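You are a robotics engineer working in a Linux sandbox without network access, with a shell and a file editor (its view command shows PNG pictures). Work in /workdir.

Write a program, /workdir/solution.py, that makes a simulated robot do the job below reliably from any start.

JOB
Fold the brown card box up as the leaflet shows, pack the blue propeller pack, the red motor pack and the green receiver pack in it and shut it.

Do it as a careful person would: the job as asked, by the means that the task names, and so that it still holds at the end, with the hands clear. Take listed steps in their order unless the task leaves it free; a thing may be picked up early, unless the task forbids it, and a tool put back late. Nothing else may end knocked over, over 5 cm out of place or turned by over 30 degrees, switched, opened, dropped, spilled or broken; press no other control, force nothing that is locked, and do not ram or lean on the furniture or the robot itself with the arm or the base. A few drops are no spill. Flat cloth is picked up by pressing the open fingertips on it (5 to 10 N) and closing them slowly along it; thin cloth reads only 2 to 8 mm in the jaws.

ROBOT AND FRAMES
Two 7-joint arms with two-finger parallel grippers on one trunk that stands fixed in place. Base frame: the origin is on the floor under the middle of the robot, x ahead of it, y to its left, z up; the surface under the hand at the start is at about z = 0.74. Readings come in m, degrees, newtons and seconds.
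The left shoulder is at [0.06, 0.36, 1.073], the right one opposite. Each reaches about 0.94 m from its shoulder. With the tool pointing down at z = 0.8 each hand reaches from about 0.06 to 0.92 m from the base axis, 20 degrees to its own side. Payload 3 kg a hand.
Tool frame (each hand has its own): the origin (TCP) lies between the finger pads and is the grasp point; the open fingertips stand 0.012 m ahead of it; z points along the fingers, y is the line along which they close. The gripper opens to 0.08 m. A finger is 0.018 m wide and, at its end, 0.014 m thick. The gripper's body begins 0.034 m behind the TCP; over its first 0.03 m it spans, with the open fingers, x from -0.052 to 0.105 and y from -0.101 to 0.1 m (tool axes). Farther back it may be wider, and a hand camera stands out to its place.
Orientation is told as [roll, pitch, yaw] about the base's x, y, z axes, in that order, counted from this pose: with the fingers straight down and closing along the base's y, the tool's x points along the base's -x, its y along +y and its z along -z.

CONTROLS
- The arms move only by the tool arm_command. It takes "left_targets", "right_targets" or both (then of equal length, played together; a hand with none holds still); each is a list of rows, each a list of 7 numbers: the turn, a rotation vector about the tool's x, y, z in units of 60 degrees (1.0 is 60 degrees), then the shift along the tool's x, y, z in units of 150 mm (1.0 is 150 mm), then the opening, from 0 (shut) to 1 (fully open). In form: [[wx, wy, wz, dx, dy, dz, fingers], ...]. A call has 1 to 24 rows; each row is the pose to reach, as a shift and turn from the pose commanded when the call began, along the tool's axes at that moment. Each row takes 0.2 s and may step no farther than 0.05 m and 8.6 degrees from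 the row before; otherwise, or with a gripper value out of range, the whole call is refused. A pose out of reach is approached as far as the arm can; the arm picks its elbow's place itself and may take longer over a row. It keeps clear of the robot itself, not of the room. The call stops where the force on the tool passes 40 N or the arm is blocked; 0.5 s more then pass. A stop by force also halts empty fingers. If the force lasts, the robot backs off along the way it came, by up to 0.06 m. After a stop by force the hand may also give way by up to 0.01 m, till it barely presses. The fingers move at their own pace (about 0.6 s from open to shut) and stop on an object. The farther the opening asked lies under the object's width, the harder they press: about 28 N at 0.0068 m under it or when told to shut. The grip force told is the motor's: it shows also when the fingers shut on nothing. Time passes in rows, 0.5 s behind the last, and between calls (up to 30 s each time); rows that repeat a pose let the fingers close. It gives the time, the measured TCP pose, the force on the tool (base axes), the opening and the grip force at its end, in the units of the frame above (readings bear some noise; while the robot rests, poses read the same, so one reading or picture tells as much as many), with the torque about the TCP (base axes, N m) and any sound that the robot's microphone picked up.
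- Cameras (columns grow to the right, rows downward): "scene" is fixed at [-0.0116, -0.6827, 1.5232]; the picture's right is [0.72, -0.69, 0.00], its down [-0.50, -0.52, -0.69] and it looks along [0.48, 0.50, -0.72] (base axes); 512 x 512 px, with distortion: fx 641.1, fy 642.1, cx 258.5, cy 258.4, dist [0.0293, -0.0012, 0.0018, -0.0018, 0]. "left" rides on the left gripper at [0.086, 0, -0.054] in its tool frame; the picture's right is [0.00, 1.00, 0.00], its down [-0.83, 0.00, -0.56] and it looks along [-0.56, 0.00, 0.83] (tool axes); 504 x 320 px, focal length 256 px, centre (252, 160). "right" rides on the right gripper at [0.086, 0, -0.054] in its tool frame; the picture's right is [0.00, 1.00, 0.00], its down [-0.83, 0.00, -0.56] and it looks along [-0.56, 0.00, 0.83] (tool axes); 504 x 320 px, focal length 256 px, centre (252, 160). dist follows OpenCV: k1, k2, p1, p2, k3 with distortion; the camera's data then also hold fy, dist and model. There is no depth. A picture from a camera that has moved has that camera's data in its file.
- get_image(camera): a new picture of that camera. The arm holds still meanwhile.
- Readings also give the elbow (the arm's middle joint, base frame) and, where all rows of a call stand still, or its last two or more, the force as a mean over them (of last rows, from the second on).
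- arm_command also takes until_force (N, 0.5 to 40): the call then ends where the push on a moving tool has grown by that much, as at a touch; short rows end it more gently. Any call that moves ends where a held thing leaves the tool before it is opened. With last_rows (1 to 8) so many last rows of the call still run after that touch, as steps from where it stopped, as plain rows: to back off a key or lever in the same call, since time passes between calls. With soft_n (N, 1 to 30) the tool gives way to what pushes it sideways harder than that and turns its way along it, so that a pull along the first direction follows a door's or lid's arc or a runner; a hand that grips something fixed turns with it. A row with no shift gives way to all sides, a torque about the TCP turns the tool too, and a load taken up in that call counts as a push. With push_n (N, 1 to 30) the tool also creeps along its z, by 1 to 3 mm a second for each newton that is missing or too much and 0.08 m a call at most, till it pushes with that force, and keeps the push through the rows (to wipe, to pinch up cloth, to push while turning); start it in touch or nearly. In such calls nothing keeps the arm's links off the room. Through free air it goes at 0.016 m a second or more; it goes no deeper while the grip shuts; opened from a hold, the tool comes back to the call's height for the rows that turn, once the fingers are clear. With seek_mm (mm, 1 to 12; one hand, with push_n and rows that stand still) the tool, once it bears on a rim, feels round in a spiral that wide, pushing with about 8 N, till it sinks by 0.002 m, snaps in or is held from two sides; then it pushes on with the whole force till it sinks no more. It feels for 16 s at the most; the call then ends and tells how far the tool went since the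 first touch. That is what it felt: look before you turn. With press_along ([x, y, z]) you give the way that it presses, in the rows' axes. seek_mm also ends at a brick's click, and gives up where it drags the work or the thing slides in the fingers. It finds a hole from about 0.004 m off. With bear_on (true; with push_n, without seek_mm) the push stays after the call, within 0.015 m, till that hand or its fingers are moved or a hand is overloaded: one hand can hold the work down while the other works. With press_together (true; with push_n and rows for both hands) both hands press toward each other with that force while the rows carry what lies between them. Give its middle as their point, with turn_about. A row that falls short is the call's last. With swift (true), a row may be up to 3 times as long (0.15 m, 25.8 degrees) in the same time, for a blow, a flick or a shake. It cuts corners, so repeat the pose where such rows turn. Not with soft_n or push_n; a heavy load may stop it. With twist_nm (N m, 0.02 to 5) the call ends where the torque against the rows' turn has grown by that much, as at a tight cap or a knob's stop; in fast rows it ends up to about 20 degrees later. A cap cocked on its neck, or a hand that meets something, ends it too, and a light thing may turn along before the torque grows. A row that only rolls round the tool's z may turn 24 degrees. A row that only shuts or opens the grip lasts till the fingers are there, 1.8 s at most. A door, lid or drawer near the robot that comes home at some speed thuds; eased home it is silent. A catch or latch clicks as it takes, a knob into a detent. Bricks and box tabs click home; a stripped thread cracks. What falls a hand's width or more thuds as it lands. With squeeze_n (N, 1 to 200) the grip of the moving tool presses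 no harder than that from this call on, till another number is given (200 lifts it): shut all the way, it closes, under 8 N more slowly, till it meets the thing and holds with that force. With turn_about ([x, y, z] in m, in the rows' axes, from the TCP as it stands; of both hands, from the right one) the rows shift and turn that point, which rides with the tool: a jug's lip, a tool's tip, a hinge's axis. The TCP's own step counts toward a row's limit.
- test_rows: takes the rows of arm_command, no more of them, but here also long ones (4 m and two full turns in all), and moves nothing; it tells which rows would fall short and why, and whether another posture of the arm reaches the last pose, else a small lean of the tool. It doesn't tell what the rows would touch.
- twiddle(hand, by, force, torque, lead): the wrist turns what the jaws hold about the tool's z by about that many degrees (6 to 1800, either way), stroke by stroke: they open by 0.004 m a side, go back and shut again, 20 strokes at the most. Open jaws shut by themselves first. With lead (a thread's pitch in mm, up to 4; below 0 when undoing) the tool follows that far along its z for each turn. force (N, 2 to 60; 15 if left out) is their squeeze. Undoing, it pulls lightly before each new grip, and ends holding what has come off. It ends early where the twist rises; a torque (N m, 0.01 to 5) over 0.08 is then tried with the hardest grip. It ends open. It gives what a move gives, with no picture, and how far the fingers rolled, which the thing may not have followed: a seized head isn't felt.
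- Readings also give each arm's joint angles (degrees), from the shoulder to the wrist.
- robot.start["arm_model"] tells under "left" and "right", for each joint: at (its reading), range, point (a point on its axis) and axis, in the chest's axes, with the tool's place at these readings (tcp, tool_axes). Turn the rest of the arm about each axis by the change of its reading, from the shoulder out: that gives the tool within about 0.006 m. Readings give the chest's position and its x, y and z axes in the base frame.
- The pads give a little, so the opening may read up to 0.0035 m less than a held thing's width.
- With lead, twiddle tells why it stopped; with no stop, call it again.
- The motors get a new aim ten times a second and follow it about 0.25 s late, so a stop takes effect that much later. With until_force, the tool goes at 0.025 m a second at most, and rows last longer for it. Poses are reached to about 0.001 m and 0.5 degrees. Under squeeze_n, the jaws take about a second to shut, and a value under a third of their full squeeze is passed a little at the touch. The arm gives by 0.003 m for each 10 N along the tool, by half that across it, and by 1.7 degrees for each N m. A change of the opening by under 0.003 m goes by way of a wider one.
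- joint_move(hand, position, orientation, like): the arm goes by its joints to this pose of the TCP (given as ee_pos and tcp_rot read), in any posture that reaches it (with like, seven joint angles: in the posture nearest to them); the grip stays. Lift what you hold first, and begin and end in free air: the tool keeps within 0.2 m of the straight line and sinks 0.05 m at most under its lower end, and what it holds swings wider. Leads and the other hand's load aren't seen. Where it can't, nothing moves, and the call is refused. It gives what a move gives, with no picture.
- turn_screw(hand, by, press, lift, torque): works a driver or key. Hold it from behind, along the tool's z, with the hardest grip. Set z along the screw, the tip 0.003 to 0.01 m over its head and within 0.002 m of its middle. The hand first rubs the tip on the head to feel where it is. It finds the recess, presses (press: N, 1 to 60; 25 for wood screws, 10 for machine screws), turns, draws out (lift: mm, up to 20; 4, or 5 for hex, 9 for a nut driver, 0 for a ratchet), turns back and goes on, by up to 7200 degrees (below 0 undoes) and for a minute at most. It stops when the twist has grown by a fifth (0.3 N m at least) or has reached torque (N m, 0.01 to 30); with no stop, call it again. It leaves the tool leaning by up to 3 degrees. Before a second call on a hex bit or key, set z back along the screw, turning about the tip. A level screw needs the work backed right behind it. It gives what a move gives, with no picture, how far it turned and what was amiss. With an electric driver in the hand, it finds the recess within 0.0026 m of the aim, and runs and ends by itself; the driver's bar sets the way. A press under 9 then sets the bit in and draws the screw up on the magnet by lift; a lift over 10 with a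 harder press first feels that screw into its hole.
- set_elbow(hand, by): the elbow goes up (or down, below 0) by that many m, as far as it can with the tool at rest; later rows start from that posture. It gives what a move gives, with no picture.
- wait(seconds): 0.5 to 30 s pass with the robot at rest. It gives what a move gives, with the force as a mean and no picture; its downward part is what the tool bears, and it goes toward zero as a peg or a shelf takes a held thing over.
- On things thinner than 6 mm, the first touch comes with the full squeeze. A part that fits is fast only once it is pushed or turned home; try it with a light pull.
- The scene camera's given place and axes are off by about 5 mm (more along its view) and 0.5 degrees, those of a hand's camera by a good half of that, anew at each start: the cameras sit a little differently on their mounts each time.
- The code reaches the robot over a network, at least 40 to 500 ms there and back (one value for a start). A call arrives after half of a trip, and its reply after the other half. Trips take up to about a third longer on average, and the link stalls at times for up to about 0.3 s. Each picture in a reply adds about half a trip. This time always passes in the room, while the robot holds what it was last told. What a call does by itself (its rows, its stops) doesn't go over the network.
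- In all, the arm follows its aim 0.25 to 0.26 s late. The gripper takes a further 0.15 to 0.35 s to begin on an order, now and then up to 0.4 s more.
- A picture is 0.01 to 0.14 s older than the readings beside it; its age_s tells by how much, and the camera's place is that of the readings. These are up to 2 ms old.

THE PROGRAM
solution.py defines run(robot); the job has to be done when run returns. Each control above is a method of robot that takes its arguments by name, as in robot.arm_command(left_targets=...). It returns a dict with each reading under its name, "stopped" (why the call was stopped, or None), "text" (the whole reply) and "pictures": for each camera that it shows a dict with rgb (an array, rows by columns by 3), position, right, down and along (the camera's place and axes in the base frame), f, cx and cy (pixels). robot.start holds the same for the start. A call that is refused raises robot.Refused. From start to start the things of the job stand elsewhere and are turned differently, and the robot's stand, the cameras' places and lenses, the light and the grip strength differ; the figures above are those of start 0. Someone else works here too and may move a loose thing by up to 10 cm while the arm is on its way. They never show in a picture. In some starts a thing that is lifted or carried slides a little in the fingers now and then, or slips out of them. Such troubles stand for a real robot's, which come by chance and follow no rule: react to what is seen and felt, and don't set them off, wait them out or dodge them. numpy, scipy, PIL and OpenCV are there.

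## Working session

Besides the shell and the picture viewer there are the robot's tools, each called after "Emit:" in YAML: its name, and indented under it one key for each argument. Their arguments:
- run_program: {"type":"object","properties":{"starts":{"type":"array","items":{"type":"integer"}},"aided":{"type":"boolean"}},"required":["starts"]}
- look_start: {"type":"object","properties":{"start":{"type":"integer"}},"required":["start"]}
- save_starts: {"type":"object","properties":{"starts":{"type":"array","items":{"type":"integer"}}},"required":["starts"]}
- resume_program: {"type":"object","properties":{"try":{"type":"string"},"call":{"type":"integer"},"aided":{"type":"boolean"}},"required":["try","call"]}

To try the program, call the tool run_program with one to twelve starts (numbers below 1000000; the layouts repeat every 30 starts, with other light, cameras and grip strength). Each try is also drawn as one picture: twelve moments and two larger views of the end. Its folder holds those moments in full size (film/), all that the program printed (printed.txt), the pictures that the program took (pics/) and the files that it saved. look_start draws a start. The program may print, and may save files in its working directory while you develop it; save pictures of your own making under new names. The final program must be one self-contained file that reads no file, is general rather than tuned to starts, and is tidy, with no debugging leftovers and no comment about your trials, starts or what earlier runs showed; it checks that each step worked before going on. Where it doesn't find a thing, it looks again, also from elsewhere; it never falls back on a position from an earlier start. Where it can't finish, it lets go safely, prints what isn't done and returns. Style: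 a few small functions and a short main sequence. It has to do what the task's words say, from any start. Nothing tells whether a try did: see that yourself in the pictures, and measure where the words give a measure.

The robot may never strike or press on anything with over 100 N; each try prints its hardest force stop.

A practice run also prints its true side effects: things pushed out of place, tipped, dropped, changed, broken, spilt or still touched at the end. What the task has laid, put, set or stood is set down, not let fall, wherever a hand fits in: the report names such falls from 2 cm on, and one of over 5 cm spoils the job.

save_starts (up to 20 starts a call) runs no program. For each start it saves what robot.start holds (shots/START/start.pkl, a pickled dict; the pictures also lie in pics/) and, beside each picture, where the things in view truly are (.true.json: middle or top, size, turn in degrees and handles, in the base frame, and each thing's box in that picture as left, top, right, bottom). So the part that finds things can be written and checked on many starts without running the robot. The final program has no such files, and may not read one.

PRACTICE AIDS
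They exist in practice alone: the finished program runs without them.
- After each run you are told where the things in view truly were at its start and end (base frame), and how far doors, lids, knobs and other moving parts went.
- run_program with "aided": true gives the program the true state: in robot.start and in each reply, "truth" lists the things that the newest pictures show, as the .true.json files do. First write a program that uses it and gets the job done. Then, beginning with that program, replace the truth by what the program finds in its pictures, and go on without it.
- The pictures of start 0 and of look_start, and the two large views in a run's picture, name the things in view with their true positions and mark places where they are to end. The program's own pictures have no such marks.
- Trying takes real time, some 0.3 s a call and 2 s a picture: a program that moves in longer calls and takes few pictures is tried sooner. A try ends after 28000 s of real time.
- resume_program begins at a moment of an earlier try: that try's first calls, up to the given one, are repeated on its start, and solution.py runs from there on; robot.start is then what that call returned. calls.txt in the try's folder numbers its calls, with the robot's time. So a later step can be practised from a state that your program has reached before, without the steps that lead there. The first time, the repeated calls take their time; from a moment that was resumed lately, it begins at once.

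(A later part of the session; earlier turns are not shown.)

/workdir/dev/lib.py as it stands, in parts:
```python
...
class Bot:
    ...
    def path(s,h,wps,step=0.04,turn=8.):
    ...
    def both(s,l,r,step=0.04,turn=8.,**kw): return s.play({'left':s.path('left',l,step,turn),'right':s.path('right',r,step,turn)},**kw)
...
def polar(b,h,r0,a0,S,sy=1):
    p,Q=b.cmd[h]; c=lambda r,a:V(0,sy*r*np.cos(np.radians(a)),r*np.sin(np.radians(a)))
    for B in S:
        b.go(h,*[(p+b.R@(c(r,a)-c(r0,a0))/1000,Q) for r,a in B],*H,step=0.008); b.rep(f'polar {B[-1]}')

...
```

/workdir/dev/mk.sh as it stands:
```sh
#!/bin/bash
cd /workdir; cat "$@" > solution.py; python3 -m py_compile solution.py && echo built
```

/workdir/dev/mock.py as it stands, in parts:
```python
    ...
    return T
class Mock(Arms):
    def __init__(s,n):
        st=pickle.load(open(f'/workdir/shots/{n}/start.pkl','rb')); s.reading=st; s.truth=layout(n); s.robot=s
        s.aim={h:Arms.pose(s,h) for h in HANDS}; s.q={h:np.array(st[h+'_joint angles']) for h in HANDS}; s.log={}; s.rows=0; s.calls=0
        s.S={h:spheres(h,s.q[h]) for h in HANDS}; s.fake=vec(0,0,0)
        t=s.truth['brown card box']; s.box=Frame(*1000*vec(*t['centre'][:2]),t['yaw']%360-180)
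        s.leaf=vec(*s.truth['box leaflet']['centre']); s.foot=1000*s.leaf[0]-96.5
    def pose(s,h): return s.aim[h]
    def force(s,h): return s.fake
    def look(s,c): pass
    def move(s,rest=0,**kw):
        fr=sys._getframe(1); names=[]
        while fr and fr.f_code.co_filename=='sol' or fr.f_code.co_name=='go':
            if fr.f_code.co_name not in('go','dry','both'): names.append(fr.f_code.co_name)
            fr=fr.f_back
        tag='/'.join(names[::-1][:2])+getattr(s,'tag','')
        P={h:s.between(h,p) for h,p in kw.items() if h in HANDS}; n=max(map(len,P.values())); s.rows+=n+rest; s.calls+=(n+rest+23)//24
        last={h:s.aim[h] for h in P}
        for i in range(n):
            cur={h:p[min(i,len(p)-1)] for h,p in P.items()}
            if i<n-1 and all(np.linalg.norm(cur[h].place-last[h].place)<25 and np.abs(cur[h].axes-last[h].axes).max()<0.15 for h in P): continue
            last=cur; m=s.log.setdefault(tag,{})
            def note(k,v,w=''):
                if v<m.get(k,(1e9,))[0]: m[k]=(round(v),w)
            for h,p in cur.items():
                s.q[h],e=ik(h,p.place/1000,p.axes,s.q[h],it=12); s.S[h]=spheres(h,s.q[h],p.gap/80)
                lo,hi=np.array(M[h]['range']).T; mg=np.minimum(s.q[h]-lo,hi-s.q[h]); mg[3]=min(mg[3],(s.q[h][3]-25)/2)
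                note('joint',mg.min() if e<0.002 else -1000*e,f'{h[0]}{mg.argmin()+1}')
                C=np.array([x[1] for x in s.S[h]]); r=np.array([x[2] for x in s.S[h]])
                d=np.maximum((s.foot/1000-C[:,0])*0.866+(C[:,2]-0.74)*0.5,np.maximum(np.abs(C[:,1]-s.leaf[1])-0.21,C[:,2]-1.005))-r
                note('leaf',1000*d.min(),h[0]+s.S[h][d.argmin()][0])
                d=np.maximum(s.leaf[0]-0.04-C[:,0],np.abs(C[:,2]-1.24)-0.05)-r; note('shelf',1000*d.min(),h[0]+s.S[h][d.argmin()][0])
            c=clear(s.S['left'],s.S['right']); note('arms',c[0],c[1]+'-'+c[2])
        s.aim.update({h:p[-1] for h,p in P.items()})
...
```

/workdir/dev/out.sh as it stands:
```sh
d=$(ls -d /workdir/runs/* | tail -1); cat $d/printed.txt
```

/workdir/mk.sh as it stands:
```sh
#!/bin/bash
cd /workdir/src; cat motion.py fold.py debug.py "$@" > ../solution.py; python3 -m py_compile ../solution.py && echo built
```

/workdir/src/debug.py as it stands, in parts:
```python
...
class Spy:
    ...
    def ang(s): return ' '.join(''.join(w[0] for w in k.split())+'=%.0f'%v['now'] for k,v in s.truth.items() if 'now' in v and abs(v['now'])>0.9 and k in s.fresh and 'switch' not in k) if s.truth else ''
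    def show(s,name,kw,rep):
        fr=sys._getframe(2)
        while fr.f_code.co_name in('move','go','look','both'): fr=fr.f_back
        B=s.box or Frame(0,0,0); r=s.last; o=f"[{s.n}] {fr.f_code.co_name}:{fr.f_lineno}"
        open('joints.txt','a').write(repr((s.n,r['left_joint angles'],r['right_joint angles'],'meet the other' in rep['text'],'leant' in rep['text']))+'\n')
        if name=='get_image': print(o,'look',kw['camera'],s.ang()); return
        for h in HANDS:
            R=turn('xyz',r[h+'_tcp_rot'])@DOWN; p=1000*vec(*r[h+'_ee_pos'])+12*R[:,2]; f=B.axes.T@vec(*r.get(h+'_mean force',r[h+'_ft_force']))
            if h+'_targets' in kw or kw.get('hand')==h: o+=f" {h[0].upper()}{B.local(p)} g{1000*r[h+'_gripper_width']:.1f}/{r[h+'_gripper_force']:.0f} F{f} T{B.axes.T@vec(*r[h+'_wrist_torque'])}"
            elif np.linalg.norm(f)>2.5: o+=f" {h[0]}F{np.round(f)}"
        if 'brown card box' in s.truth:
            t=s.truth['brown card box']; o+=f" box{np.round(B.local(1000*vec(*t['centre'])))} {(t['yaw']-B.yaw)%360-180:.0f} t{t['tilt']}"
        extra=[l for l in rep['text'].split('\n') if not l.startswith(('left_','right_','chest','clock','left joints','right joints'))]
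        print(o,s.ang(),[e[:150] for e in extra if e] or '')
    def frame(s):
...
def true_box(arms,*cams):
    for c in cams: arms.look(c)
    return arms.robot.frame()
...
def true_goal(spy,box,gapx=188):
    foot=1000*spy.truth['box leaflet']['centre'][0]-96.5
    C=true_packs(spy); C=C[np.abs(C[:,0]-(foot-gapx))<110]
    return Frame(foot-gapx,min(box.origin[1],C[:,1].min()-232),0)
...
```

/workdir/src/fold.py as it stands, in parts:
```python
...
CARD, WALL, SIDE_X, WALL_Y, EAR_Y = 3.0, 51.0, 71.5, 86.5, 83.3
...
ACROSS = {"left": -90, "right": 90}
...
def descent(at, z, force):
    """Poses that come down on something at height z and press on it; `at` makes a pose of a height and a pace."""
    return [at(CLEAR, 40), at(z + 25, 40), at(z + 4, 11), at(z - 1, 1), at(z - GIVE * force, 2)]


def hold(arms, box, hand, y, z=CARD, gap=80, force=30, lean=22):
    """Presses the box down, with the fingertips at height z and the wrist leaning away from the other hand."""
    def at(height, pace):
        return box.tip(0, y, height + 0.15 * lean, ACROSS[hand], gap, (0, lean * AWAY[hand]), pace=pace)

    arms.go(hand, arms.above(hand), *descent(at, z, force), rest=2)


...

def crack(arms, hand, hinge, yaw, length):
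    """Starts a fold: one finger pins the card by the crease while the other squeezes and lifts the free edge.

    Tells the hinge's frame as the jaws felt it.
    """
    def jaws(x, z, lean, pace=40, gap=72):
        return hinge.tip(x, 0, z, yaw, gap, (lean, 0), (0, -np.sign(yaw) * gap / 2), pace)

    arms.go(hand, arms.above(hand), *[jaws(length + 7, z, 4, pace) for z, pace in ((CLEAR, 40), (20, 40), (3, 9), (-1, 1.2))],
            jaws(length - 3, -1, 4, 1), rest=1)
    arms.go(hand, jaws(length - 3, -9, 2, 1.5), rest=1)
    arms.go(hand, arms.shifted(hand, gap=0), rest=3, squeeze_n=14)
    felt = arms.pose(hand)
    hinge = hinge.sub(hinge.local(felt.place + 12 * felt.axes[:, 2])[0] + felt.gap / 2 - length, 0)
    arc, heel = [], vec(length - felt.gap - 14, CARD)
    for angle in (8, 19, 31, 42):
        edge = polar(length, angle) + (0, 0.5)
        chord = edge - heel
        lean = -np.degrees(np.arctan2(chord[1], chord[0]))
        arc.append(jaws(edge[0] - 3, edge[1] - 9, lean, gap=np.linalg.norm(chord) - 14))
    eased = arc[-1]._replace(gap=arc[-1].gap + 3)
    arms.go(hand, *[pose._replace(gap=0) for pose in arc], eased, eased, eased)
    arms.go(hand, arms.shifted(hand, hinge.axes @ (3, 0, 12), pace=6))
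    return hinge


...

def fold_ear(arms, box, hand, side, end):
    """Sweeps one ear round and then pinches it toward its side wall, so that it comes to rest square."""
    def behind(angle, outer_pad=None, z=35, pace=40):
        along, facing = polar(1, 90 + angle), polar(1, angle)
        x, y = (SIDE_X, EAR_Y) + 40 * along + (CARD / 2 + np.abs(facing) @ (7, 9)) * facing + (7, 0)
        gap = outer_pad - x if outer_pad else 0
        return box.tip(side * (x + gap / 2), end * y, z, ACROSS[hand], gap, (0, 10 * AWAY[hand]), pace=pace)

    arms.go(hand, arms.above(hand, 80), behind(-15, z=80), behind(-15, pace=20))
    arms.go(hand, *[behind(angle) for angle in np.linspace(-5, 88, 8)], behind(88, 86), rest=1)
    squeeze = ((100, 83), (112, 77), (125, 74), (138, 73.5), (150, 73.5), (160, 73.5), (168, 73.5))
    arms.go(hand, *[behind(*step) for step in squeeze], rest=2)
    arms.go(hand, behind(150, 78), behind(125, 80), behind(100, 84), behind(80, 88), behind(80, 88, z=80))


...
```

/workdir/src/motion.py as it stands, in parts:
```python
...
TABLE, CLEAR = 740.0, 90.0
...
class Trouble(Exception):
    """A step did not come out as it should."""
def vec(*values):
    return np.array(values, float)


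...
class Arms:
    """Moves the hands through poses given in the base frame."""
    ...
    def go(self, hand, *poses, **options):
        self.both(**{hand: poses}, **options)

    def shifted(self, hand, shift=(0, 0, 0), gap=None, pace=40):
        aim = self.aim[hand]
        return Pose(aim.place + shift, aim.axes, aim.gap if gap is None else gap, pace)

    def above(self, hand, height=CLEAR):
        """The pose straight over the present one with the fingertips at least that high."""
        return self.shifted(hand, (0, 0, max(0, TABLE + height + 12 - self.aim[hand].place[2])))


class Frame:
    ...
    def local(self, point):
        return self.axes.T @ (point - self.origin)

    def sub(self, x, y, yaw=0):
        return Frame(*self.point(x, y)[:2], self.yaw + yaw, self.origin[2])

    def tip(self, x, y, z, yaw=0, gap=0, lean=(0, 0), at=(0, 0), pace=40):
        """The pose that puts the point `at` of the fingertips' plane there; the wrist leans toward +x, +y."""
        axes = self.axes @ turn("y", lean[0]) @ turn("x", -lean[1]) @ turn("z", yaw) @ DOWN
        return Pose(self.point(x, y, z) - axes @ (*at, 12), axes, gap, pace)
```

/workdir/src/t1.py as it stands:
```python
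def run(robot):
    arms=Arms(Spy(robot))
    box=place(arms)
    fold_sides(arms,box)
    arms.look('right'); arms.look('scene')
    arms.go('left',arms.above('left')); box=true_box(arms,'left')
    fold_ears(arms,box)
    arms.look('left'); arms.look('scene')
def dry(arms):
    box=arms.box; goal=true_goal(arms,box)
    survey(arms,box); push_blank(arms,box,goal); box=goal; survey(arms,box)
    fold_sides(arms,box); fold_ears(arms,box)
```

```bash
cd /workdir; export OMP_NUM_THREADS=1; cat > src/t3.py <<'E'
def dry(arms):
    box=arms.box; box=true_goal(arms,box,168)
    def home():
        arms.tag=' home'; arms.both(left=[arms.above('left'),box.tip(0,150,100)],right=[arms.above('right'),box.tip(60,-150,100)])
    home()
    for name,L,R in (('A',dict(x=-140,y=0),dict(x=140,y=0)),
                     ('A-in',dict(x=-115,y=0,z=35),dict(x=115,y=0,z=35)),
                     ('A+60',dict(x=-140,y=60),dict(x=140,y=60)),
                     ('A0',dict(x=140,y=60),dict(x=-140,y=60)),
                     ('B',dict(x=-45,y=20,gap=80),dict(x=120,y=-20)),
                     ('B+',dict(x=-60,y=60,gap=80),dict(x=120,y=0)),
                     ('C',dict(x=120,y=70),dict(x=-45,y=20,gap=80)),
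                     ('C2',dict(x=120,y=75),dict(x=-45,y=-10,gap=80,lean=(0,0))),
                     ):
        L.setdefault('z',1); R.setdefault('z',1)
        arms.tag=' '+name
        arms.both(left=[box.tip(**L,pace=500)],right=[box.tip(**R,pace=500)])
        for k in list(arms.log):
            if k.endswith(' '+name): del arms.log[k]
        arms.both(left=[box.tip(**L)],right=[box.tip(**R)])
        home()
E
python3 dev/mock.py t3.py
```

```text
rows 93 calls 25
home home                          arms -63@19:l7-l5 BAD[19, 3, 9, 24, 25, 4, 14, 28, 17, 22, 21, 26, 0, 5, 29, 6, 8, 20, 7, 12, 13, 16, 18, 10, 11, 23, 2, 1, 27, 15] joint -169@15:r4 BAD[15, 10, 7, 1, 27, 12, 29, 13, 26] leaf 31@0:lplug shelf -59@15:ll6 BAD[15, 29, 1, 13, 16, 20, 27, 8]
 A                                 arms 31@21:l7-l5 joint 32@2:l4 leaf 16@0:rplug shelf 136@0:rl7
 A-in                              arms -11@21:l7-l5 BAD[21, 11, 19, 20, 6, 2, 8, 17, 22, 28, 5, 23, 0, 3, 9, 18, 25, 16, 24, 4, 14, 12, 13, 26, 29, 7, 10, 1, 27] joint 28@15:r4 leaf 54@0:rplug shelf 102@0:rl7
 A+60                              arms 27@21:l7-l5 BAD[21, 19] joint 23@2:l4 leaf 16@0:rplug shelf 136@0:rl7
 A0                                arms 23@19:l5-l7 BAD[19, 21, 15] joint -62@15:r4 BAD[15, 10, 1, 7, 27] leaf 16@0:lplug shelf 136@0:ll7
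 B                                 arms -56@19:l7-l5 BAD[19, 21, 17, 22, 28, 3, 6, 9, 18, 20, 24, 25, 0, 2, 4, 5, 8, 11, 12, 13, 14, 16, 23, 7, 10, 26, 29, 1, 27, 15] joint 30@10:r4 leaf 33@0:rplug shelf 136@0:rl7
 B+                                arms -33@4:l7-l5 BAD[4, 14, 19, 3, 9, 24, 25, 17, 21, 22, 28, 0, 5, 12, 13, 6, 7, 8, 10, 26, 29, 16, 18, 20, 1, 15, 27, 11, 2, 23] joint 31@10:r4 leaf 33@0:rplug shelf 136@0:rl7
 C                                 arms -45@11:l5-l6 BAD[11, 20, 21, 6, 2, 19, 17, 22, 8, 28, 3, 9, 23, 24, 25, 4, 5, 14, 0, 18, 16, 26, 29, 13, 12, 1, 27, 7, 10, 15] joint 4@15:r4 leaf 33@0:lplug shelf 136@0:ll7
 C2                                arms -21@11:l5-l6 BAD[11, 21, 20, 2, 6, 19, 17, 8, 22, 28, 3, 9, 23, 25, 14, 24, 4, 5, 0, 18, 16, 26, 29, 12, 13, 1, 27, 7, 10, 15] joint 3@15:r4 BAD[15] leaf 33@0:lplug shelf 136@0:ll7
```

```bash
cd /workdir; export OMP_NUM_THREADS=1; python3 - <<'E'
s=open('src/fold.py').read()
a=s.index('def crack('); b=s.index('def fold_ear(')
s=s[:a]+'''def crack(arms, length, angle, force, **edges):
    """Starts folds: shut fingers push each free edge toward its crease and lift it by friction.

    `edges` gives for each hand the hinge, the hand's yaw to it and whether the edge overhangs the table.
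    """
    def finger(hand, x, z, pace=40):
        hinge, yaw, overhang = edges[hand]
        return hinge.tip(x, 0, z - 2 * overhang, yaw, 0, (14 * overhang, 0), (9 * np.cos(np.radians(yaw)), 0), pace)

    def each(path):
        arms.both(**{hand: path(hand) for hand in edges}, rest=1)

    reach = length
    each(lambda hand: [arms.above(hand), finger(hand, length + 8, CLEAR)])
    each(lambda hand: [finger(hand, length + 8, z, pace) for z, pace in ((20, 40), (3, 9), (-0.7, 1.3))] + [finger(hand, reach, -0.7, 1.4)])
    while True:
        felt = np.mean([arms.force(hand) @ edges[hand][0].axes[:, 0] for hand in edges])
        if felt > force:
            break
        reach -= np.clip((force + 1.5 - felt) / 4, 0.7, 2.5)
        if reach < length - 11:
            raise Trouble("the card's edge was not felt")
        each(lambda hand: [finger(hand, reach, -0.7, 1.3)])
    arc = [polar(length - 1.5, tilt) + (reach - length + 1.5, -0.7) for tilt in np.linspace(0, angle, 15)[1:]]
    each(lambda hand: [finger(hand, *point) for point in arc])
    each(lambda hand: [finger(hand, length + 8, arc[-1][1], 8), finger(hand, length + 8, CLEAR)])


def crack_pair(arms, box, x, y, length):
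    """Starts two opposite folds at once, so that each hand backs the other."""
    crack(arms, length, 45, 13, right=(box.sub(x, y), 0, False), left=(box.sub(-x, y, 180), 180, True))


def crease(arms, hand, hinge, yaw, length, angle):
    """Folds a started panel over to `angle` and lets it spring back."""
    def pad(x, z, pace=40):
        return hinge.tip(x, 0, z, yaw, 50, at=(0, -np.sign(yaw) * 25), pace=pace)

    def pushing(tilt, pace=8):
        along = polar(length - 1.2, tilt) - (0, 10.8) if tilt < 90 else polar(length - 12, tilt)
        return pad(*along + polar(CARD / 2, tilt - 90) + (0, CARD / 2), pace)

    arms.go(hand, arms.above(hand), pad(length + 5, CLEAR), pad(length + 5, 26), pad(length + 5, 7, 8))
    for part in np.array_split(np.linspace(20, angle, 20), 5):
        arms.go(hand, *[pushing(tilt) for tilt in part], rest=2)
    arms.go(hand, pad(12, length - 8, 12), pad(12, CLEAR))


def fold_sides(arms, box):
    crack_pair(arms, box, SIDE_X, 0, WALL)
    arms.both(left=[box.tip(-60, 130, CLEAR, -45, 50), box.tip(0, 110, CLEAR, ACROSS["left"], 50)],
              right=[box.tip(80, -120, CLEAR, 45, 80)])
    hold(arms, box, "right", -155)
    for side in (1, -1):
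        crease(arms, "left", box.sub(side * SIDE_X, 20, 90 - 90 * side), -90 * side, WALL, 155)


'''+s[b:]
s=s.replace('''    arms.go(hand, arms.above(hand), *descent(at, z, force), rest=2)''','''    arms.go(hand, *let_go(arms, hand), *descent(at, z, force), rest=2)''')
s=s.replace('''def hold(arms''','''def let_go(arms, hand):
    return [arms.shifted(hand, (0, 0, 10), pace=5), arms.above(hand)]


def hold(arms''')
s=s.replace('''    arms.go(hand, *[behind(angle) for angle in np.linspace(-5, 88, 8)], behind(88, 86), rest=1)''','''    arms.go(hand, *[behind(angle) for angle in np.linspace(-5, 35, 4)], rest=1)
    arms.go(hand, *[behind(angle) for angle in np.linspace(48, 88, 4)], rest=1)
    arms.go(hand, behind(88, 86), rest=1)''')
open('src/fold.py','w').write(s)
s=open('src/debug.py').read()
s=s.replace("[e[:150] for e in extra if e]","[e[:400] for e in extra if e]").replace("in('move','go','look','both')","in('move','go','look','both','each')")
open('src/debug.py','w').write(s)
s=open('dev/mock.py').read()
s=s.replace("def force(s,h): return s.fake","def force(s,h): return Any()").replace("class Mock(Arms):","class Any:\n    def __matmul__(s,o): return 15.\n    def __getitem__(s,o): return 15.\nclass Mock(Arms):").replace("not in('go','dry','both')","not in('go','dry','both','each')")
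open('dev/mock.py','w').write(s)
E
./mk.sh t1.py; python3 dev/mock.py t1.py
```

```text
built
rows 412 calls 52
survey                             arms 84@2:hand-hand joint 11@13:r4 leaf 84@15:lhand shelf -66@15:ll6 BAD[15, 29, 1, 13, 20, 16, 27, 8, 10]
push_blank                         arms 84@2:l5-l7 joint 8@13:r4 leaf -16@3:lhand BAD[3, 24, 2] shelf 21@24:ll7
fold_sides/crack_pair              arms -2@1:l7-l5 BAD[1, 27, 15, 14, 24, 29, 9, 25, 3, 26, 10, 7, 4, 28, 0, 12, 13, 17, 19, 22, 5, 21, 16, 18, 8, 6, 20, 23, 11, 2] joint 7@23:l7 leaf 40@0:rplug shelf 59@0:rl7
fold_sides                         arms 38@15:l6-l5 joint 13@10:r4 leaf 85@0:rhand shelf 69@0:rl7
fold_sides/hold                    arms 51@15:l6-l5 joint 5@10:r4 leaf 94@0:rhand shelf 138@10:rl5
fold_sides/crease                  arms 47@3:l6-l6 joint 21@1:l4 leaf 16@0:lhand shelf 92@0:ll6
fold_ears/fold_ear                 arms 51@1:hand-l6 joint 4@3:r4 leaf 31@0:rhand shelf 99@0:ll7
fold_ears/hold                     arms 129@2:l5-l6 joint 4@10:r4 leaf 94@0:rhand shelf 141@23:rl5
fold_ears                          arms 87@1:plug-l6 joint 18@23:l4 leaf 106@3:lhand shelf 151@3:ll6
```

Emit:
run_program:
  starts: [5]
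  aided: true

```text
start 5: the program ran to its end; ended at 143 s after 66 calls; force stops 0; side effects: spares box inner is still touched; picture: runs/052_start5/film.png
truly, at the start (base frame, m): brown card box middle [0.473, -0.14, 0.741], turned 179.0 degrees; blue propeller pack middle [0.391, 0.129, 0.749], turned -26.0 degrees; brown card box inside top [0.473, -0.141, 0.743], turned 179.0 degrees; red motor pack middle [0.551, 0.09, 0.75], turned -56.0 degrees; green receiver pack middle [0.579, 0.172, 0.748], turned -29.0 degrees; box leaflet middle [0.699, -0.17, 0.873], turned -90.0 degrees; brown card box left side middle [0.57, -0.14, 0.741], turned to -0.0 degrees (shut 90.0, open 0.0); brown card box left back ear middle [0.569, -0.252, 0.741], turned to 0.0 degrees (shut 90.0, open 0.0); brown card box back wall middle [0.472, -0.252, 0.741], turned to -0.0 degrees (shut 90.0, open 0.0); brown card box left front ear middle [0.571, -0.028, 0.741], turned to -0.0 degrees (shut 90.0, open 0.0); brown card box left lid wing middle [0.558, -0.363, 0.741], turned to 0.0 degrees (shut 90.0, open 0.0); brown card box front wall middle [0.474, -0.027, 0.741], turned to -0.0 degrees (shut 90.0, open 0.0); brown card box lid middle [0.471, -0.359, 0.741], turned to 0.0 degrees (shut 90.0, open 0.0); brown card box right side middle [0.376, -0.139, 0.741], turned to -0.0 degrees (shut 90.0, open 0.0); brown card box right back ear middle [0.375, -0.25, 0.741], turned to 0.0 degrees (shut 90.0, open 0.0); brown card box wall top middle [0.474, 0.002, 0.741], turned to -0.0 degrees (shut 90.0, open 0.0)
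truly, at the end (base frame, m): brown card box middle [0.415, -0.136, 0.745], turned 180.0 degrees; blue propeller pack middle [0.391, 0.129, 0.749], turned -26.0 degrees; brown card box inside top [0.415, -0.138, 0.746], turned 180.0 degrees; red motor pack middle [0.551, 0.09, 0.75], turned -56.0 degrees; green receiver pack middle [0.579, 0.172, 0.748], turned -29.0 degrees; brown card box inner wall middle [0.415, 0.033, 0.741], turned to 2.2 degrees (shut 90.0, open 0.0); brown card box wall top middle [0.415, 0.005, 0.742], turned to 1.3 degrees (shut 90.0, open 0.0); brown card box front wall middle [0.415, -0.024, 0.743], turned to -3.5 degrees (shut 90.0, open 0.0); brown card box left back ear middle [0.511, -0.249, 0.745], turned to 0.0 degrees (shut 90.0, open 0.0); brown card box back wall middle [0.414, -0.249, 0.744], turned to -1.8 degrees (shut 90.0, open 0.0); brown card box left front ear middle [0.512, -0.024, 0.745], turned to -0.0 degrees (shut 90.0, open 0.0); brown card box right front ear middle [0.318, -0.024, 0.743], turned to 0.0 degrees (shut 90.0, open 0.0); brown card box left side middle [0.512, -0.137, 0.745], turned to -0.2 degrees (shut 90.0, open 0.0); brown card box left lid wing middle [0.5, -0.359, 0.743], turned to 1.3 degrees (shut 90.0, open 0.0); brown card box lid middle [0.414, -0.356, 0.742], turned to 1.2 degrees (shut 90.0, open 0.0); brown card box right back ear middle [0.317, -0.248, 0.743], turned to 1.3 degrees (shut 90.0, open 0.0)
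truly, parts that move: brown card box left side turns from 90 (shut) to 0 (open) degrees: -0 at the start, -4.2 to -0 on the way, -0.2 at the end; brown card box left back ear turns from 90 (shut) to 0 (open) degrees: 0 at the start, 0 to 0 on the way, 0 at the end; brown card box back wall turns from 90 (shut) to 0 (open) degrees: -0 at the start, -4.6 to -0 on the way, -1.8 at the end; brown card box left front ear turns from 90 (shut) to 0 (open) degrees: -0 at the start, -0 to -0 on the way, -0 at the end; brown card box left lid wing turns from 90 (shut) to 0 (open) degrees: 0 at the start, 0 to 1.4 on the way, 1.3 at the end; brown card box front wall turns from 90 (shut) to 0 (open) degrees: -0 at the start, -3.5 to -0 on the way, -3.5 at the end; brown card box lid turns from 90 (shut) to 0 (open) degrees: 0 at the start, 0 to 6 on the way, 1.2 at the end; brown card box right side turns from 90 (shut) to 0 (open) degrees: -0 at the start, -84.3 to -0 on the way, -4.6 at the end
.8] T[0. 0. 0.] rF[-3.  1. 30.] box[-0. -1.  5.] -0 t0 bw=-4 llw=1 fw=-1 l=4 rbe=1 
[50] hold:148 R[  -0.1 -240.1    5.8] g79.5/0 F[-4.7  3.7 29.6] T[-0.1  0.2 -0. ] box[-2.  1.  7.] 1 t1 bw=-3 llw=1 fw=-1 l=4 rbe=1 
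[51] fold_ear:237 L[ -99.1 -120.6   34.7] g0.0/26 F[ 0.1  0.4 -0.6] T[0. 0. 0.] rF[-5.  4. 31.] box[-2.  1.  7.] 1 t1 bw=-3 llw=1 fw=-1 l=4 rs=-5 rbe=1 
[52] fold_ear:238 L[ -66.2 -124.3   35.1] g0.0/27 F[0.5 0.9 0.4] T[ 0. -0.  0.] rF[-5.  3. 30.] box[-2.  1.  7.] 1 t1 bw=-3 llw=1 fw=-1 l=4 rs=-5 rbe=1 
[53] fold_ear:239 L[-39.3 -96.4  34.5] g0.0/26 F[ 0.  -0.3 -0.1] T[ 0.  0. -0.] rF[-4.  3. 30.] box[-2.  1.  7.] 1 t1 bw=-3 llw=1 fw=-1 l=4 rs=-5 rbe=1 
[54] fold_ear:240 L[-63.2 -96.7  35.2] g47.7/0 F[-0.3  0.7  0.7] T[0. 0. 0.] rF[-3.  3. 29.] box[-2.  1.  7.] 1 t1 bw=-3 llw=1 fw=-1 l=4 rs=-5 rbe=1 
[55] fold_ear:242 L[-66.8 -46.4  34.3] g13.7/0 F[-0.2 -0.2  0. ] T[0. 0. 0.] rF[-4.  3. 30.] box[-2.  1.  7.] 1 t1 bw=-3 llw=1 fw=-1 l=4 rs=-5 rbe=1 
[56] fold_ear:243 L[ -63.3 -101.9   80.7] g46.6/0 F[ 0.1 -0.1  0.7] T[-0.  0.  0.] rF[-5.  4. 30.] box[-2.  1.  7.] 1 t1 bw=-3 llw=1 fw=-1 l=4 rs=-5 rbe=1 
[57] fold_ears:253 L[  0.7 175.8  89.4] g79.8/0 F[-0.1  0.7 -0.9] T[-0.  0. -0.] rF[-4.  2. 30.] box[-2.  1.  7.] 1 t1 bw=-3 llw=1 fw=-1 l=4 rbe=1 
[58] hold:148 L[  0.3 176.7   6.1] g79.8/0 F[-4.2  1.5 24.6] T[0.1 0.2 0. ] rF[-3.  3. 29.] box[-1.  1.  5.] 1 t0 bw=-4 llw=1 fw=-4 l=4 rbe=1 wt=1 iw=2 
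[59] fold_ear:237 lF[-6.  2. 27.] R[  99.4 -118.9   34.9] g0.1/27 F[-0.1  0.1 -0.3] T[ 0. -0.  0.] box[-1.  1.  5.] 1 t0 bw=-2 llw=1 fw=-4 l=1 wt=1 iw=2 
[60] fold_ear:238 lF[-5.  2. 26.] R[  66.1 -124.    35.8] g0.1/27 F[-0.3  0.2  0.1] T[-0.  0.  0.] box[-1.  1.  5.] 1 t0 bw=-2 llw=1 fw=-4 l=1 rbe=1 wt=1 iw=2 
[61] fold_ear:239 lF[-4.  2. 26.] R[ 38.4 -96.4  35. ] g0.1/26 F[ 0.1 -0.1 -0.1] T[ 0.  0. -0.] box[-1.  1.  5.] 1 t0 bw=-2 llw=1 fw=-4 l=1 rbe=1 wt=1 iw=2 
[62] fold_ear:240 lF[-4.  2. 26.] R[ 60.7 -96.2  34.9] g47.3/0 F[0.4 0.2 0. ] T[ 0. -0.  0.] box[-1.  1.  5.] 1 t0 bw=-2 llw=1 fw=-4 l=1 rbe=1 wt=1 iw=2 
[63] fold_ear:242 lF[-4.  2. 25.] R[ 66.6 -46.4  34.6] g13.1/0 F[-0.3  0.2  0.2] T[ 0. -0. -0.] box[-1.  1.  5.] 1 t0 bw=-2 llw=1 fw=-4 rs=-5 rbe=1 wt=1 iw=2 
[64] fold_ear:243 lF[-4.  3. 24.] R[  65.1 -101.4   80. ] g46.3/0 F[ 1.5  0.  -0.5] T[ 0. -0. -0.] box[-1.  1.  5.] 1 t0 bw=-2 llw=1 fw=-4 l=1 rbe=1 wt=1 iw=2 
[65] run:354 look left bw=-2 llw=1 fw=-4 l=1 rbe=1 wt=1 iw=2
[66] run:354 look scene bw=-2 llw=1 fw=-4 l=1 rbe=1 wt=1 iw=2
```

```bash
cd /workdir; bash dev/out.sh | cut -c1-250 | tail -n +11
```

```text
[8] true_box:326 look left 
frame [ 416.3 -137.4  740. ] -0.4
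[9] crack:185 L[-137.4    1.1   85.3] g0.0/26 F[0.2 0.5 0.3] T[0. 0. 0.] R[138.8  -1.   90.6] g0.1/26 F[ 0.1  0.3 -0.7] T[0. 0. 0.] box[-0.  0.  2.] 0 t0  
[10] crack:186 L[-131.2   -0.8   -4.3] g0.0/27 F[-0.2  0.3  0. ] T[ 0. -0.  0.] R[131.8  -0.2   0.3] g0.1/26 F[ 1.1 -1.2  2.7] T[-0. -0.  0.] box[-0.  0.  2.] 0 t0  
[11] crack:194 L[-130.4    0.2   -5.1] g0.0/26 F[-2.9  0.7  0.1] T[-0.  0. -0.] R[130.8  -0.2   0.5] g0.1/27 F[4.2 0.5 1.5] T[-0. -0.  0.] box[-0.  0.  2.] 0 t0  
[12] crack:194 L[-131.3   -1.8   -5.2] g0.0/26 F[-10.3   0.4   0.5] T[-0.   0.1  0. ] R[129.8  -1.1   0.4] g0.1/26 F[11.  -0.3 -1. ] T[ 0.  -0.1  0. ] box[-1. -1.  2.] 0 t0  
[13] crack:194 L[-131.3   -1.2   -5.4] g0.0/26 F[-12.4  -0.4   0. ] T[-0.   0.1  0.1] R[129.8  -0.6   0.4] g0.1/27 F[12.9 -0.2 -1. ] T[-0.  -0.1  0. ] box[-1. -1.  2.] 0 t0  
[14] crack:194 L[-130.9   -1.1   -5.4] g0.0/27 F[-13.3   0.4   1.8] T[ 0.   0.1 -0. ] R[130.2  -0.7   0.6] g0.1/26 F[13.6 -0.  -0.4] T[ 0.  -0.1  0. ] box[-1. -1.  2.] 0 t0  
[15] crack:196 L[-111.6   -0.3   30.7] g0.0/26 F[-4.3 -0.6 -0.8] T[ 0.  0. -0.] R[110.   -0.4  33.9] g0.1/26 F[ 3.8  0.3 -0.9] T[ 0. -0.  0.] box[-16.  -4.  69.] 1 t16 ls=-4 bw=-2 rs=-84 
[16] crack:197 L[-139.8   -0.2   85.3] g0.0/26 F[0.5 0.4 0.7] T[0. 0. 0.] R[138.2  -0.2  89.1] g0.1/26 F[ 1.2 -0.8  0.2] T[0. 0. 0.] box[-0. -2. 18.] -1 t7 fw=-1 rs=-38 
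[17] fold_sides:222 L[ -0.2 109.2  90.4] g50.1/0 F[ 0.8 -0.4 -0.1] T[-0. -0.  0.] R[  80.2 -120.9   90.1] g79.7/0 F[-0.5  0.6 -0.1] T[0. 0. 0.] box[-0. -2. 18.] -1 t7 fw=-1 rs=-38 
[18] hold:148 R[  -0.1 -155.6    6.1] g79.8/0 F[-3.9  3.3 30.8] T[-0.1  0.2  0. ] box[-0.  0. 10.] -1 t2 bw=-4 llw=1 fw=-1 l=6 rbe=2 
[19] hold:148 R[  -0.1 -155.6    6.1] g79.8/0 F[-3.9  3.4 31. ] T[-0.1  0.2  0. ] box[-0.  0. 10.] -1 t2 bw=-4 llw=1 fw=-1 l=6 rbe=2 
[20] crease:214 L[101.8  20.6   7.4] g50.0/0 F[0.3 0.5 1.1] T[ 0.  0. -0.] rF[-3.  3. 31.] box[-0.  0.  6.] -1 t0 bw=-5 llw=1 fw=-1 l=5 rbe=1 
[21] crease:216 L[83.7 19.9 23.8] g50.0/0 F[-0.3  0.  -0. ] T[0. 0. 0.] rF[-4.  3. 31.] box[-0.  0.  5.] -1 t0 bw=-4 llw=1 fw=-1 l=4 rbe=1 
[22] crease:216 L[65.4 18.8 38. ] g50.0/0 F[-0.2  0.   0. ] T[-0. -0. -0.] rF[-4.  3. 31.] box[-0.  0.  5.] -1 t0 bw=-4 llw=1 fw=-1 l=4 rbe=1 
[23] crease:216 L[42.2 19.7 40.9] g50.0/0 F[ 0.1 -0.3  0.3] T[0. 0. 0.] rF[-4.  3. 31.] box[-0.  0.  5.] -1 t0 bw=-4 llw=1 fw=-1 l=4 rs=-5 rbe=1 
[24] crease:216 L[23.7 20.1 34.5] g50.0/0 F[-0.  -0.1  0.1] T[-0. -0. -0.] rF[-4.  3. 31.] box[-0.  0.  5.] -1 t0 bw=-4 llw=1 fw=-1 l=4 rs=-5 rbe=1 
[25] crease:216 L[11.9 20.1 19.9] g50.0/0 F[0.3 0.1 0. ] T[-0.  0. -0.] rF[-4.  3. 31.] box[-0.  0.  5.] -1 t0 bw=-4 llw=1 fw=-1 l=4 rs=-5 rbe=1 
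[26] crease:217 L[58.8 18.6 90.1] g50.0/0 F[-0.3 -0.3 -1.2] T[-0.  0.  0.] rF[-3.  3. 29.] box[-0.  0.  5.] -1 t0 bw=-4 llw=1 fw=-1 l=4 rbe=1 
[27] crease:214 L[-103.5   20.1    7.1] g50.0/0 F[-1.   0.1 -0.3] T[-0. -0. -0.] rF[-4.  2. 32.] box[-0.  0.  5.] -1 t0 bw=-4 llw=1 fw=-1 l=4 rs=-5 rbe=1 
[28] crease:216 L[-84.5  20.5  23. ] g50.0/0 F[0.  0.  0.1] T[0. 0. 0.] rF[-3.  3. 31.] box[-0.  0.  5.] -1 t0 bw=-4 llw=1 fw=-1 l=4 rs=-4 rbe=1 
[29] crease:216 L[-65.5  20.1  38.1] g50.0/0 F[0.1 0.1 0.2] T[-0. -0.  0.] rF[-3.  3. 31.] box[-0.  0.  5.] -1 t0 bw=-4 llw=1 fw=-1 l=4 rs=-4 rbe=1 
[30] crease:216 L[-42.8  20.2  40.9] g50.0/0 F[ 0.3 -0.2 -0.1] T[-0. -0.  0.] rF[-3.  3. 31.] box[-0.  0.  5.] -1 t0 bw=-4 llw=1 fw=-1 l=4 rs=-4 rbe=1 
[31] crease:216 L[-24.6  19.4  34.2] g50.0/0 F[-0.2  0.  -0.2] T[0. 0. 0.] rF[-3.  3. 31.] box[-0.  0.  5.] -1 t0 bw=-4 llw=1 fw=-1 l=4 rs=-4 rbe=1 
[32] crease:216 L[-11.1  19.3  20.4] g50.0/0 F[0.1 0.3 0.2] T[-0.  0.  0.] rF[-3.  3. 30.] box[-0.  0.  5.] -1 t0 bw=-4 llw=1 fw=-1 l=4 rs=-4 rbe=1 
[33] crease:217 L[-58.   19.   90.1] g50.0/0 F[ 1.1 -0.1  0.5] T[-0. -0.  0.] rF[-2.  3. 31.] box[-0.  0.  5.] -1 t0 bw=-4 llw=1 fw=-1 l=4 rs=-4 rbe=1 
[34] run:351 look right bw=-4 llw=1 fw=-1 l=4 rs=-4 rbe=1
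[35] run:351 look scene bw=-4 llw=1 fw=-1 l=4 rs=-4 rbe=1
[36] run:352 L[-58.   19.1  90. ] g50.0/0 F[ 0.3  0.5 -0.3] T[-0. -0.  0.] rF[-3.  3. 31.] box[-0.  0.  5.] -1 t0 bw=-4 llw=1 fw=-1 l=4 rs=-4 rbe=1 
[37] true_box:326 look left bw=-4 llw=1 fw=-1 l=4 rs=-4 rbe=1
frame [ 416.2 -137.4  740. ] -0.6
[38] fold_ear:237 L[-99.9 118.3  35.6] g0.2/26 F[ 0.1 -0.3  0.7] T[ 0.  -0.1 -0. ] rF[-2.  2. 31.] box[-0.  0.  5.] -0 t0 bw=-4 llw=1 fw=-1 l=4 rs=-4 rbe=1 
[39] fold_ear:238 L[-65.4 122.   35.3] g0.2/25 F[ 1.2 -0.1  0.2] T[ 0.  0. -0.] rF[-2.  1. 31.] box[-0.  0.  5.] -0 t0 bw=-4 llw=1 fw=-1 l=4 rs=-4 rbe=1 
[40] fold_ear:239 L[-38.5  95.1  35.5] g0.2/26 F[0.7 0.4 0. ] T[-0. -0. -0.] rF[-3.  1. 31.] box[-0.  0.  5.] -0 t0 bw=-4 llw=1 fw=-1 l=4 rs=-4 rbe=1 
[41] fold_ear:240 L[-62.3  95.3  35.3] g47.4/0 F[-0.   0.3 -0.9] T[ 0. -0. -0.] rF[-3.  2. 31.] box[-0.  0.  5.] -0 t0 bw=-4 llw=1 fw=-1 l=4 rs=-4 rbe=1 
[42] fold_ear:242 L[-67.   46.   35.4] g13.2/0 F[-0.1  0.1  0. ] T[ 0. -0.  0.] rF[-3.  1. 31.] box[-0.  0.  5.] -0 t0 bw=-4 llw=1 fw=-1 l=4 rs=-4 rbe=1 
[43] fold_ear:243 L[-65.8 102.4  78.9] g47.2/0 F[ 0.  -0.3 -0.3] T[ 0.  0. -0.] rF[-2.  0. 30.] box[-0.  0.  5.] -0 t0 bw=-4 llw=1 fw=-1 l=4 rs=-4 rbe=1 
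[44] fold_ear:237 L[100.3 117.8  34. ] g0.0/27 F[-0.4 -0.5 -0.3] T[-0. -0. -0.] rF[-2.  1. 31.] box[-0. -1.  5.] -0 t0 bw=-4 llw=1 fw=-1 l=4 rbe=1 
[45] fold_ear:238 L[ 66.1 122.7  34.9] g0.0/27 F[ 0.  -0.5 -0.3] T[0. 0. 0.] rF[-3.  1. 31.] box[-0. -1.  5.] -0 t0 bw=-4 llw=1 fw=-1 l=4 rbe=1 
[46] fold_ear:239 L[38.2 95.7 35.1] g0.0/27 F[-0.4 -0.2 -0.7] T[ 0. -0.  0.] rF[-3.  1. 31.] box[-0. -1.  5.] -0 t0 bw=-4 llw=1 fw=-1 l=4 rbe=1 
[47] fold_ear:240 L[63.2 94.8 35.6] g47.5/0 F[-0.4  0.6 -0.3] T[ 0. -0.  0.] rF[-3.  2. 31.] box[-0. -1.  5.] -0 t0 bw=-4 llw=1 fw=-1 l=4 rbe=1 
[48] fold_ear:242 L[67.2 45.7 35.1] g13.5/0 F[-0.1 -0.1 -0.3] T[-0.1 -0.   0. ] rF[-2.  1. 31.] box[-0. -1.  5.] -0 t0 bw=-4 llw=1 fw=-1 l=4 rbe=1 
[49] fold_ear:243 L[ 63.9 101.2  81.8] g46.9/0 F[ 0.2  0.6 -0.8] T[0. 0. 0.] rF[-3.  1. 30.] box[-0. -1.  5.] -0 t0 bw=-4 llw=1 fw=-1 l=4 rbe=1 
[50] hold:148 R[  -0.1 -240.1    5.8] g79.5/0 F[-4.7  3.7 29.6] T[-0.1  0.2 -0. ] box[-2.  1.  7.] 1 t1 bw=-3 llw=1 fw=-1 l=4 rbe=1 
[51] fold_ear:237 L[ -99.1 -120.6   34.7] g0.0/26 F[ 0.1  0.4 -0.6] T[0. 0. 0.] rF[-5.  4. 31.] box[-2.  1.  7.] 1 t1 bw=-3 llw=1 fw=-1 l=4 rs=-5 rbe=1 
[52] fold_ear:238 L[ -66.2 -124.3   35.1] g0.0/27 F[0.5 0.9 0.4] T[ 0. -0.  0.] rF[-5.  3. 30.] box[-2.  1.  7.] 1 t1 bw=-3 llw=1 fw=-1 l=4 rs=-5 rbe=1 
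[53] fold_ear:239 L[-39.3 -96.4  34.5] g0.0/26 F[ 0.  -0.3 -0.1] T[ 0.  0. -0.] rF[-4.  3. 30.] box[-2.  1.  7.] 1 t1 bw=-3 llw=1 fw=-1 l=4 rs=-5 rbe=1 
[54] fold_ear:240 L[-63.2 -96.7  35.2] g47.7/0 F[-0.3  0.7  0.7] T[0. 0. 0.] rF[-3.  3. 29.] box[-2.  1.  7.] 1 t1 bw=-3 llw=1 fw=-1 l=4 rs=-5 rbe=1 
[55] fold_ear:242 L[-66.8 -46.4  34.3] g13.7/0 F[-0.2 -0.2  0. ] T[0. 0. 0.] rF[-4.  3. 30.] box[-2.  1.  7.] 1 t1 bw=-3 llw=1 fw=-1 l=4 rs=-5 rbe=1 
[56] fold_ear:243 L[ -63.3 -101.9   80.7] g46.6/0 F[ 0.1 -0.1  0.7] T[-0.  0.  0.] rF[-5.  4. 30.] box[-2.  1.  7.] 1 t1 bw=-3 llw=1 fw=-1 l=4 rs=-5 rbe=1 
[57] fold_ears:253 L[  0.7 175.8  89.4] g79.8/0 F[-0.1  0.7 -0.9] T[-0.  0. -0.] rF[-4.  2. 30.] box[-2.  1.  7.] 1 t1 bw=-3 llw=1 fw=-1 l=4 rbe=1 
[58] hold:148 L[  0.3 176.7   6.1] g79.8/0 F[-4.2  1.5 24.6] T[0.1 0.2 0. ] rF[-3.  3. 29.] box[-1.  1.  5.] 1 t0 bw=-4 llw=1 fw=-4 l=4 rbe=1 wt=1 iw=2 
[59] fold_ear:237 lF[-6.  2. 27.] R[  99.4 -118.9   34.9] g0.1/27 F[-0.1  0.1 -0.3] T[ 0. -0.  0.] box[-1.  1.  5.] 1 t0 bw=-2 llw=1 fw=-4 l=1 wt=1 iw=2 
[60] fold_ear:238 lF[-5.  2. 26.] R[  66.1 -124.    35.8] g0.1/27 F[-0.3  0.2  0.1] T[-0.  0.  0.] box[-1.  1.  5.] 1 t0 bw=-2 llw=1 fw=-4 l=1 rbe=1 wt=1 iw=2 
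[61] fold_ear:239 lF[-4.  2. 26.] R[ 38.4 -96.4  35. ] g0.1/26 F[ 0.1 -0.1 -0.1] T[ 0.  0. -0.] box[-1.  1.  5.] 1 t0 bw=-2 llw=1 fw=-4 l=1 rbe=1 wt=1 iw=2 
[62] fold_ear:240 lF[-4.  2. 26.] R[ 60.7 -96.2  34.9] g47.3/0 F[0.4 0.2 0. ] T[ 0. -0.  0.] box[-1.  1.  5.] 1 t0 bw=-2 llw=1 fw=-4 l=1 rbe=1 wt=1 iw=2 
[63] fold_ear:242 lF[-4.  2. 25.] R[ 66.6 -46.4  34.6] g13.1/0 F[-0.3  0.2  0.2] T[ 0. -0. -0.] box[-1.  1.  5.] 1 t0 bw=-2 llw=1 fw=-4 rs=-5 rbe=1 wt=1 iw=2 
[64] fold_ear:243 lF[-4.  3. 24.] R[  65.1 -101.4   80. ] g46.3/0 F[ 1.5  0.  -0.5] T[ 0. -0. -0.] box[-1.  1.  5.] 1 t0 bw=-2 llw=1 fw=-4 l=1 rbe=1 wt=1 iw=2 
[65] run:354 look left bw=-2 llw=1 fw=-4 l=1 rbe=1 wt=1 iw=2
[66] run:354 look scene bw=-2 llw=1 fw=-4 l=1 rbe=1 wt=1 iw=2
```

```bash
cd /workdir; cat > src/t2.py <<'E'
def probe(arms,hand,hinge,yaw,length,name,squeeze,bias,angles,pin=9,tilt=0,twist=0):
    spy=arms.robot; spy.quiet=True
    def jaws(x, z, lean, pace=40, gap=72):
        return hinge.tip(x, 0, z, yaw+twist, gap, (lean, tilt), (0, -np.sign(yaw) * gap / 2), pace)
    def say(t):
        p=arms.pose(hand); o=hinge.local(p.place+p.axes@(0,-np.sign(yaw)*p.gap/2,12)); a=spy.truth[name]['now']; r=arms.reading
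        print(f"  {t}: pad {o} gap {p.gap:.1f}/{r[hand+'_gripper_force']:.0f} F{hinge.axes.T@arms.force(hand)} a={a:.1f} over={3+length*np.sin(np.radians(a))-o[2]:.1f}",spy.ang()); return a
    print('probe',name,squeeze,bias,tilt,twist)
    arms.go(hand, arms.above(hand), *[jaws(length + 7, z, 4, pace) for z, pace in ((60, 40), (20, 40), (3, 9), (-1, 1.2))], jaws(length - 3, -1, 4, 1), rest=1, squeeze_n=200); say('in')
    arms.go(hand, jaws(length - 3, -pin, 2.5, 1.5), rest=1); say('pin')
    arms.go(hand, arms.shifted(hand, gap=0), rest=3, squeeze_n=squeeze); say('squeeze')
    felt = arms.pose(hand)
    hinge = hinge.sub(hinge.local(felt.place + 12 * felt.axes[:, 2])[0] + felt.gap / 2 - length, 0)
    heel=vec(length - felt.gap - 14, CARD); top=0
    for angle in angles:
        edge = polar(length, angle) + (0, 0.5); chord = edge - heel
        lean = -np.degrees(np.arctan2(chord[1], chord[0])); p=jaws(edge[0] - bias, edge[1] - pin, lean, gap=np.linalg.norm(chord) - 14)
        arms.go(hand,p._replace(gap=0),rest=1); a=say(angle)
        if a<top-2 or arms.pose(hand).gap<felt.gap-15: break
        top=a
    arms.go(hand,p._replace(gap=p.gap+3),rest=2); arms.go(hand,arms.shifted(hand,hinge.axes@(3,0,12),pace=5),arms.above(hand,50)); a=say('off'); spy.quiet=False
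    return a>5
def run(robot):
    arms=Arms(Spy(robot)); box=true_box(arms,'scene','left')
    arms.aim['right']=box.tip(0,-125,3+3.3-9,90,80,(0,-22))
    A=(3,6,9,12,15,18,22,28,35)
    for y,kw in ((20,dict(squeeze=24,bias=3)),(20,dict(squeeze=8,bias=2)),(20,dict(squeeze=14,bias=3,tilt=12)),(118,dict(squeeze=14,bias=2))):
        if probe(arms,'left',box.sub(SIDE_X,y),-90,WALL-1.5*(y>90),'left side',angles=A,**kw): break
        box=true_box(arms,'left')
E
./mk.sh t2.py
```

```text
built
```

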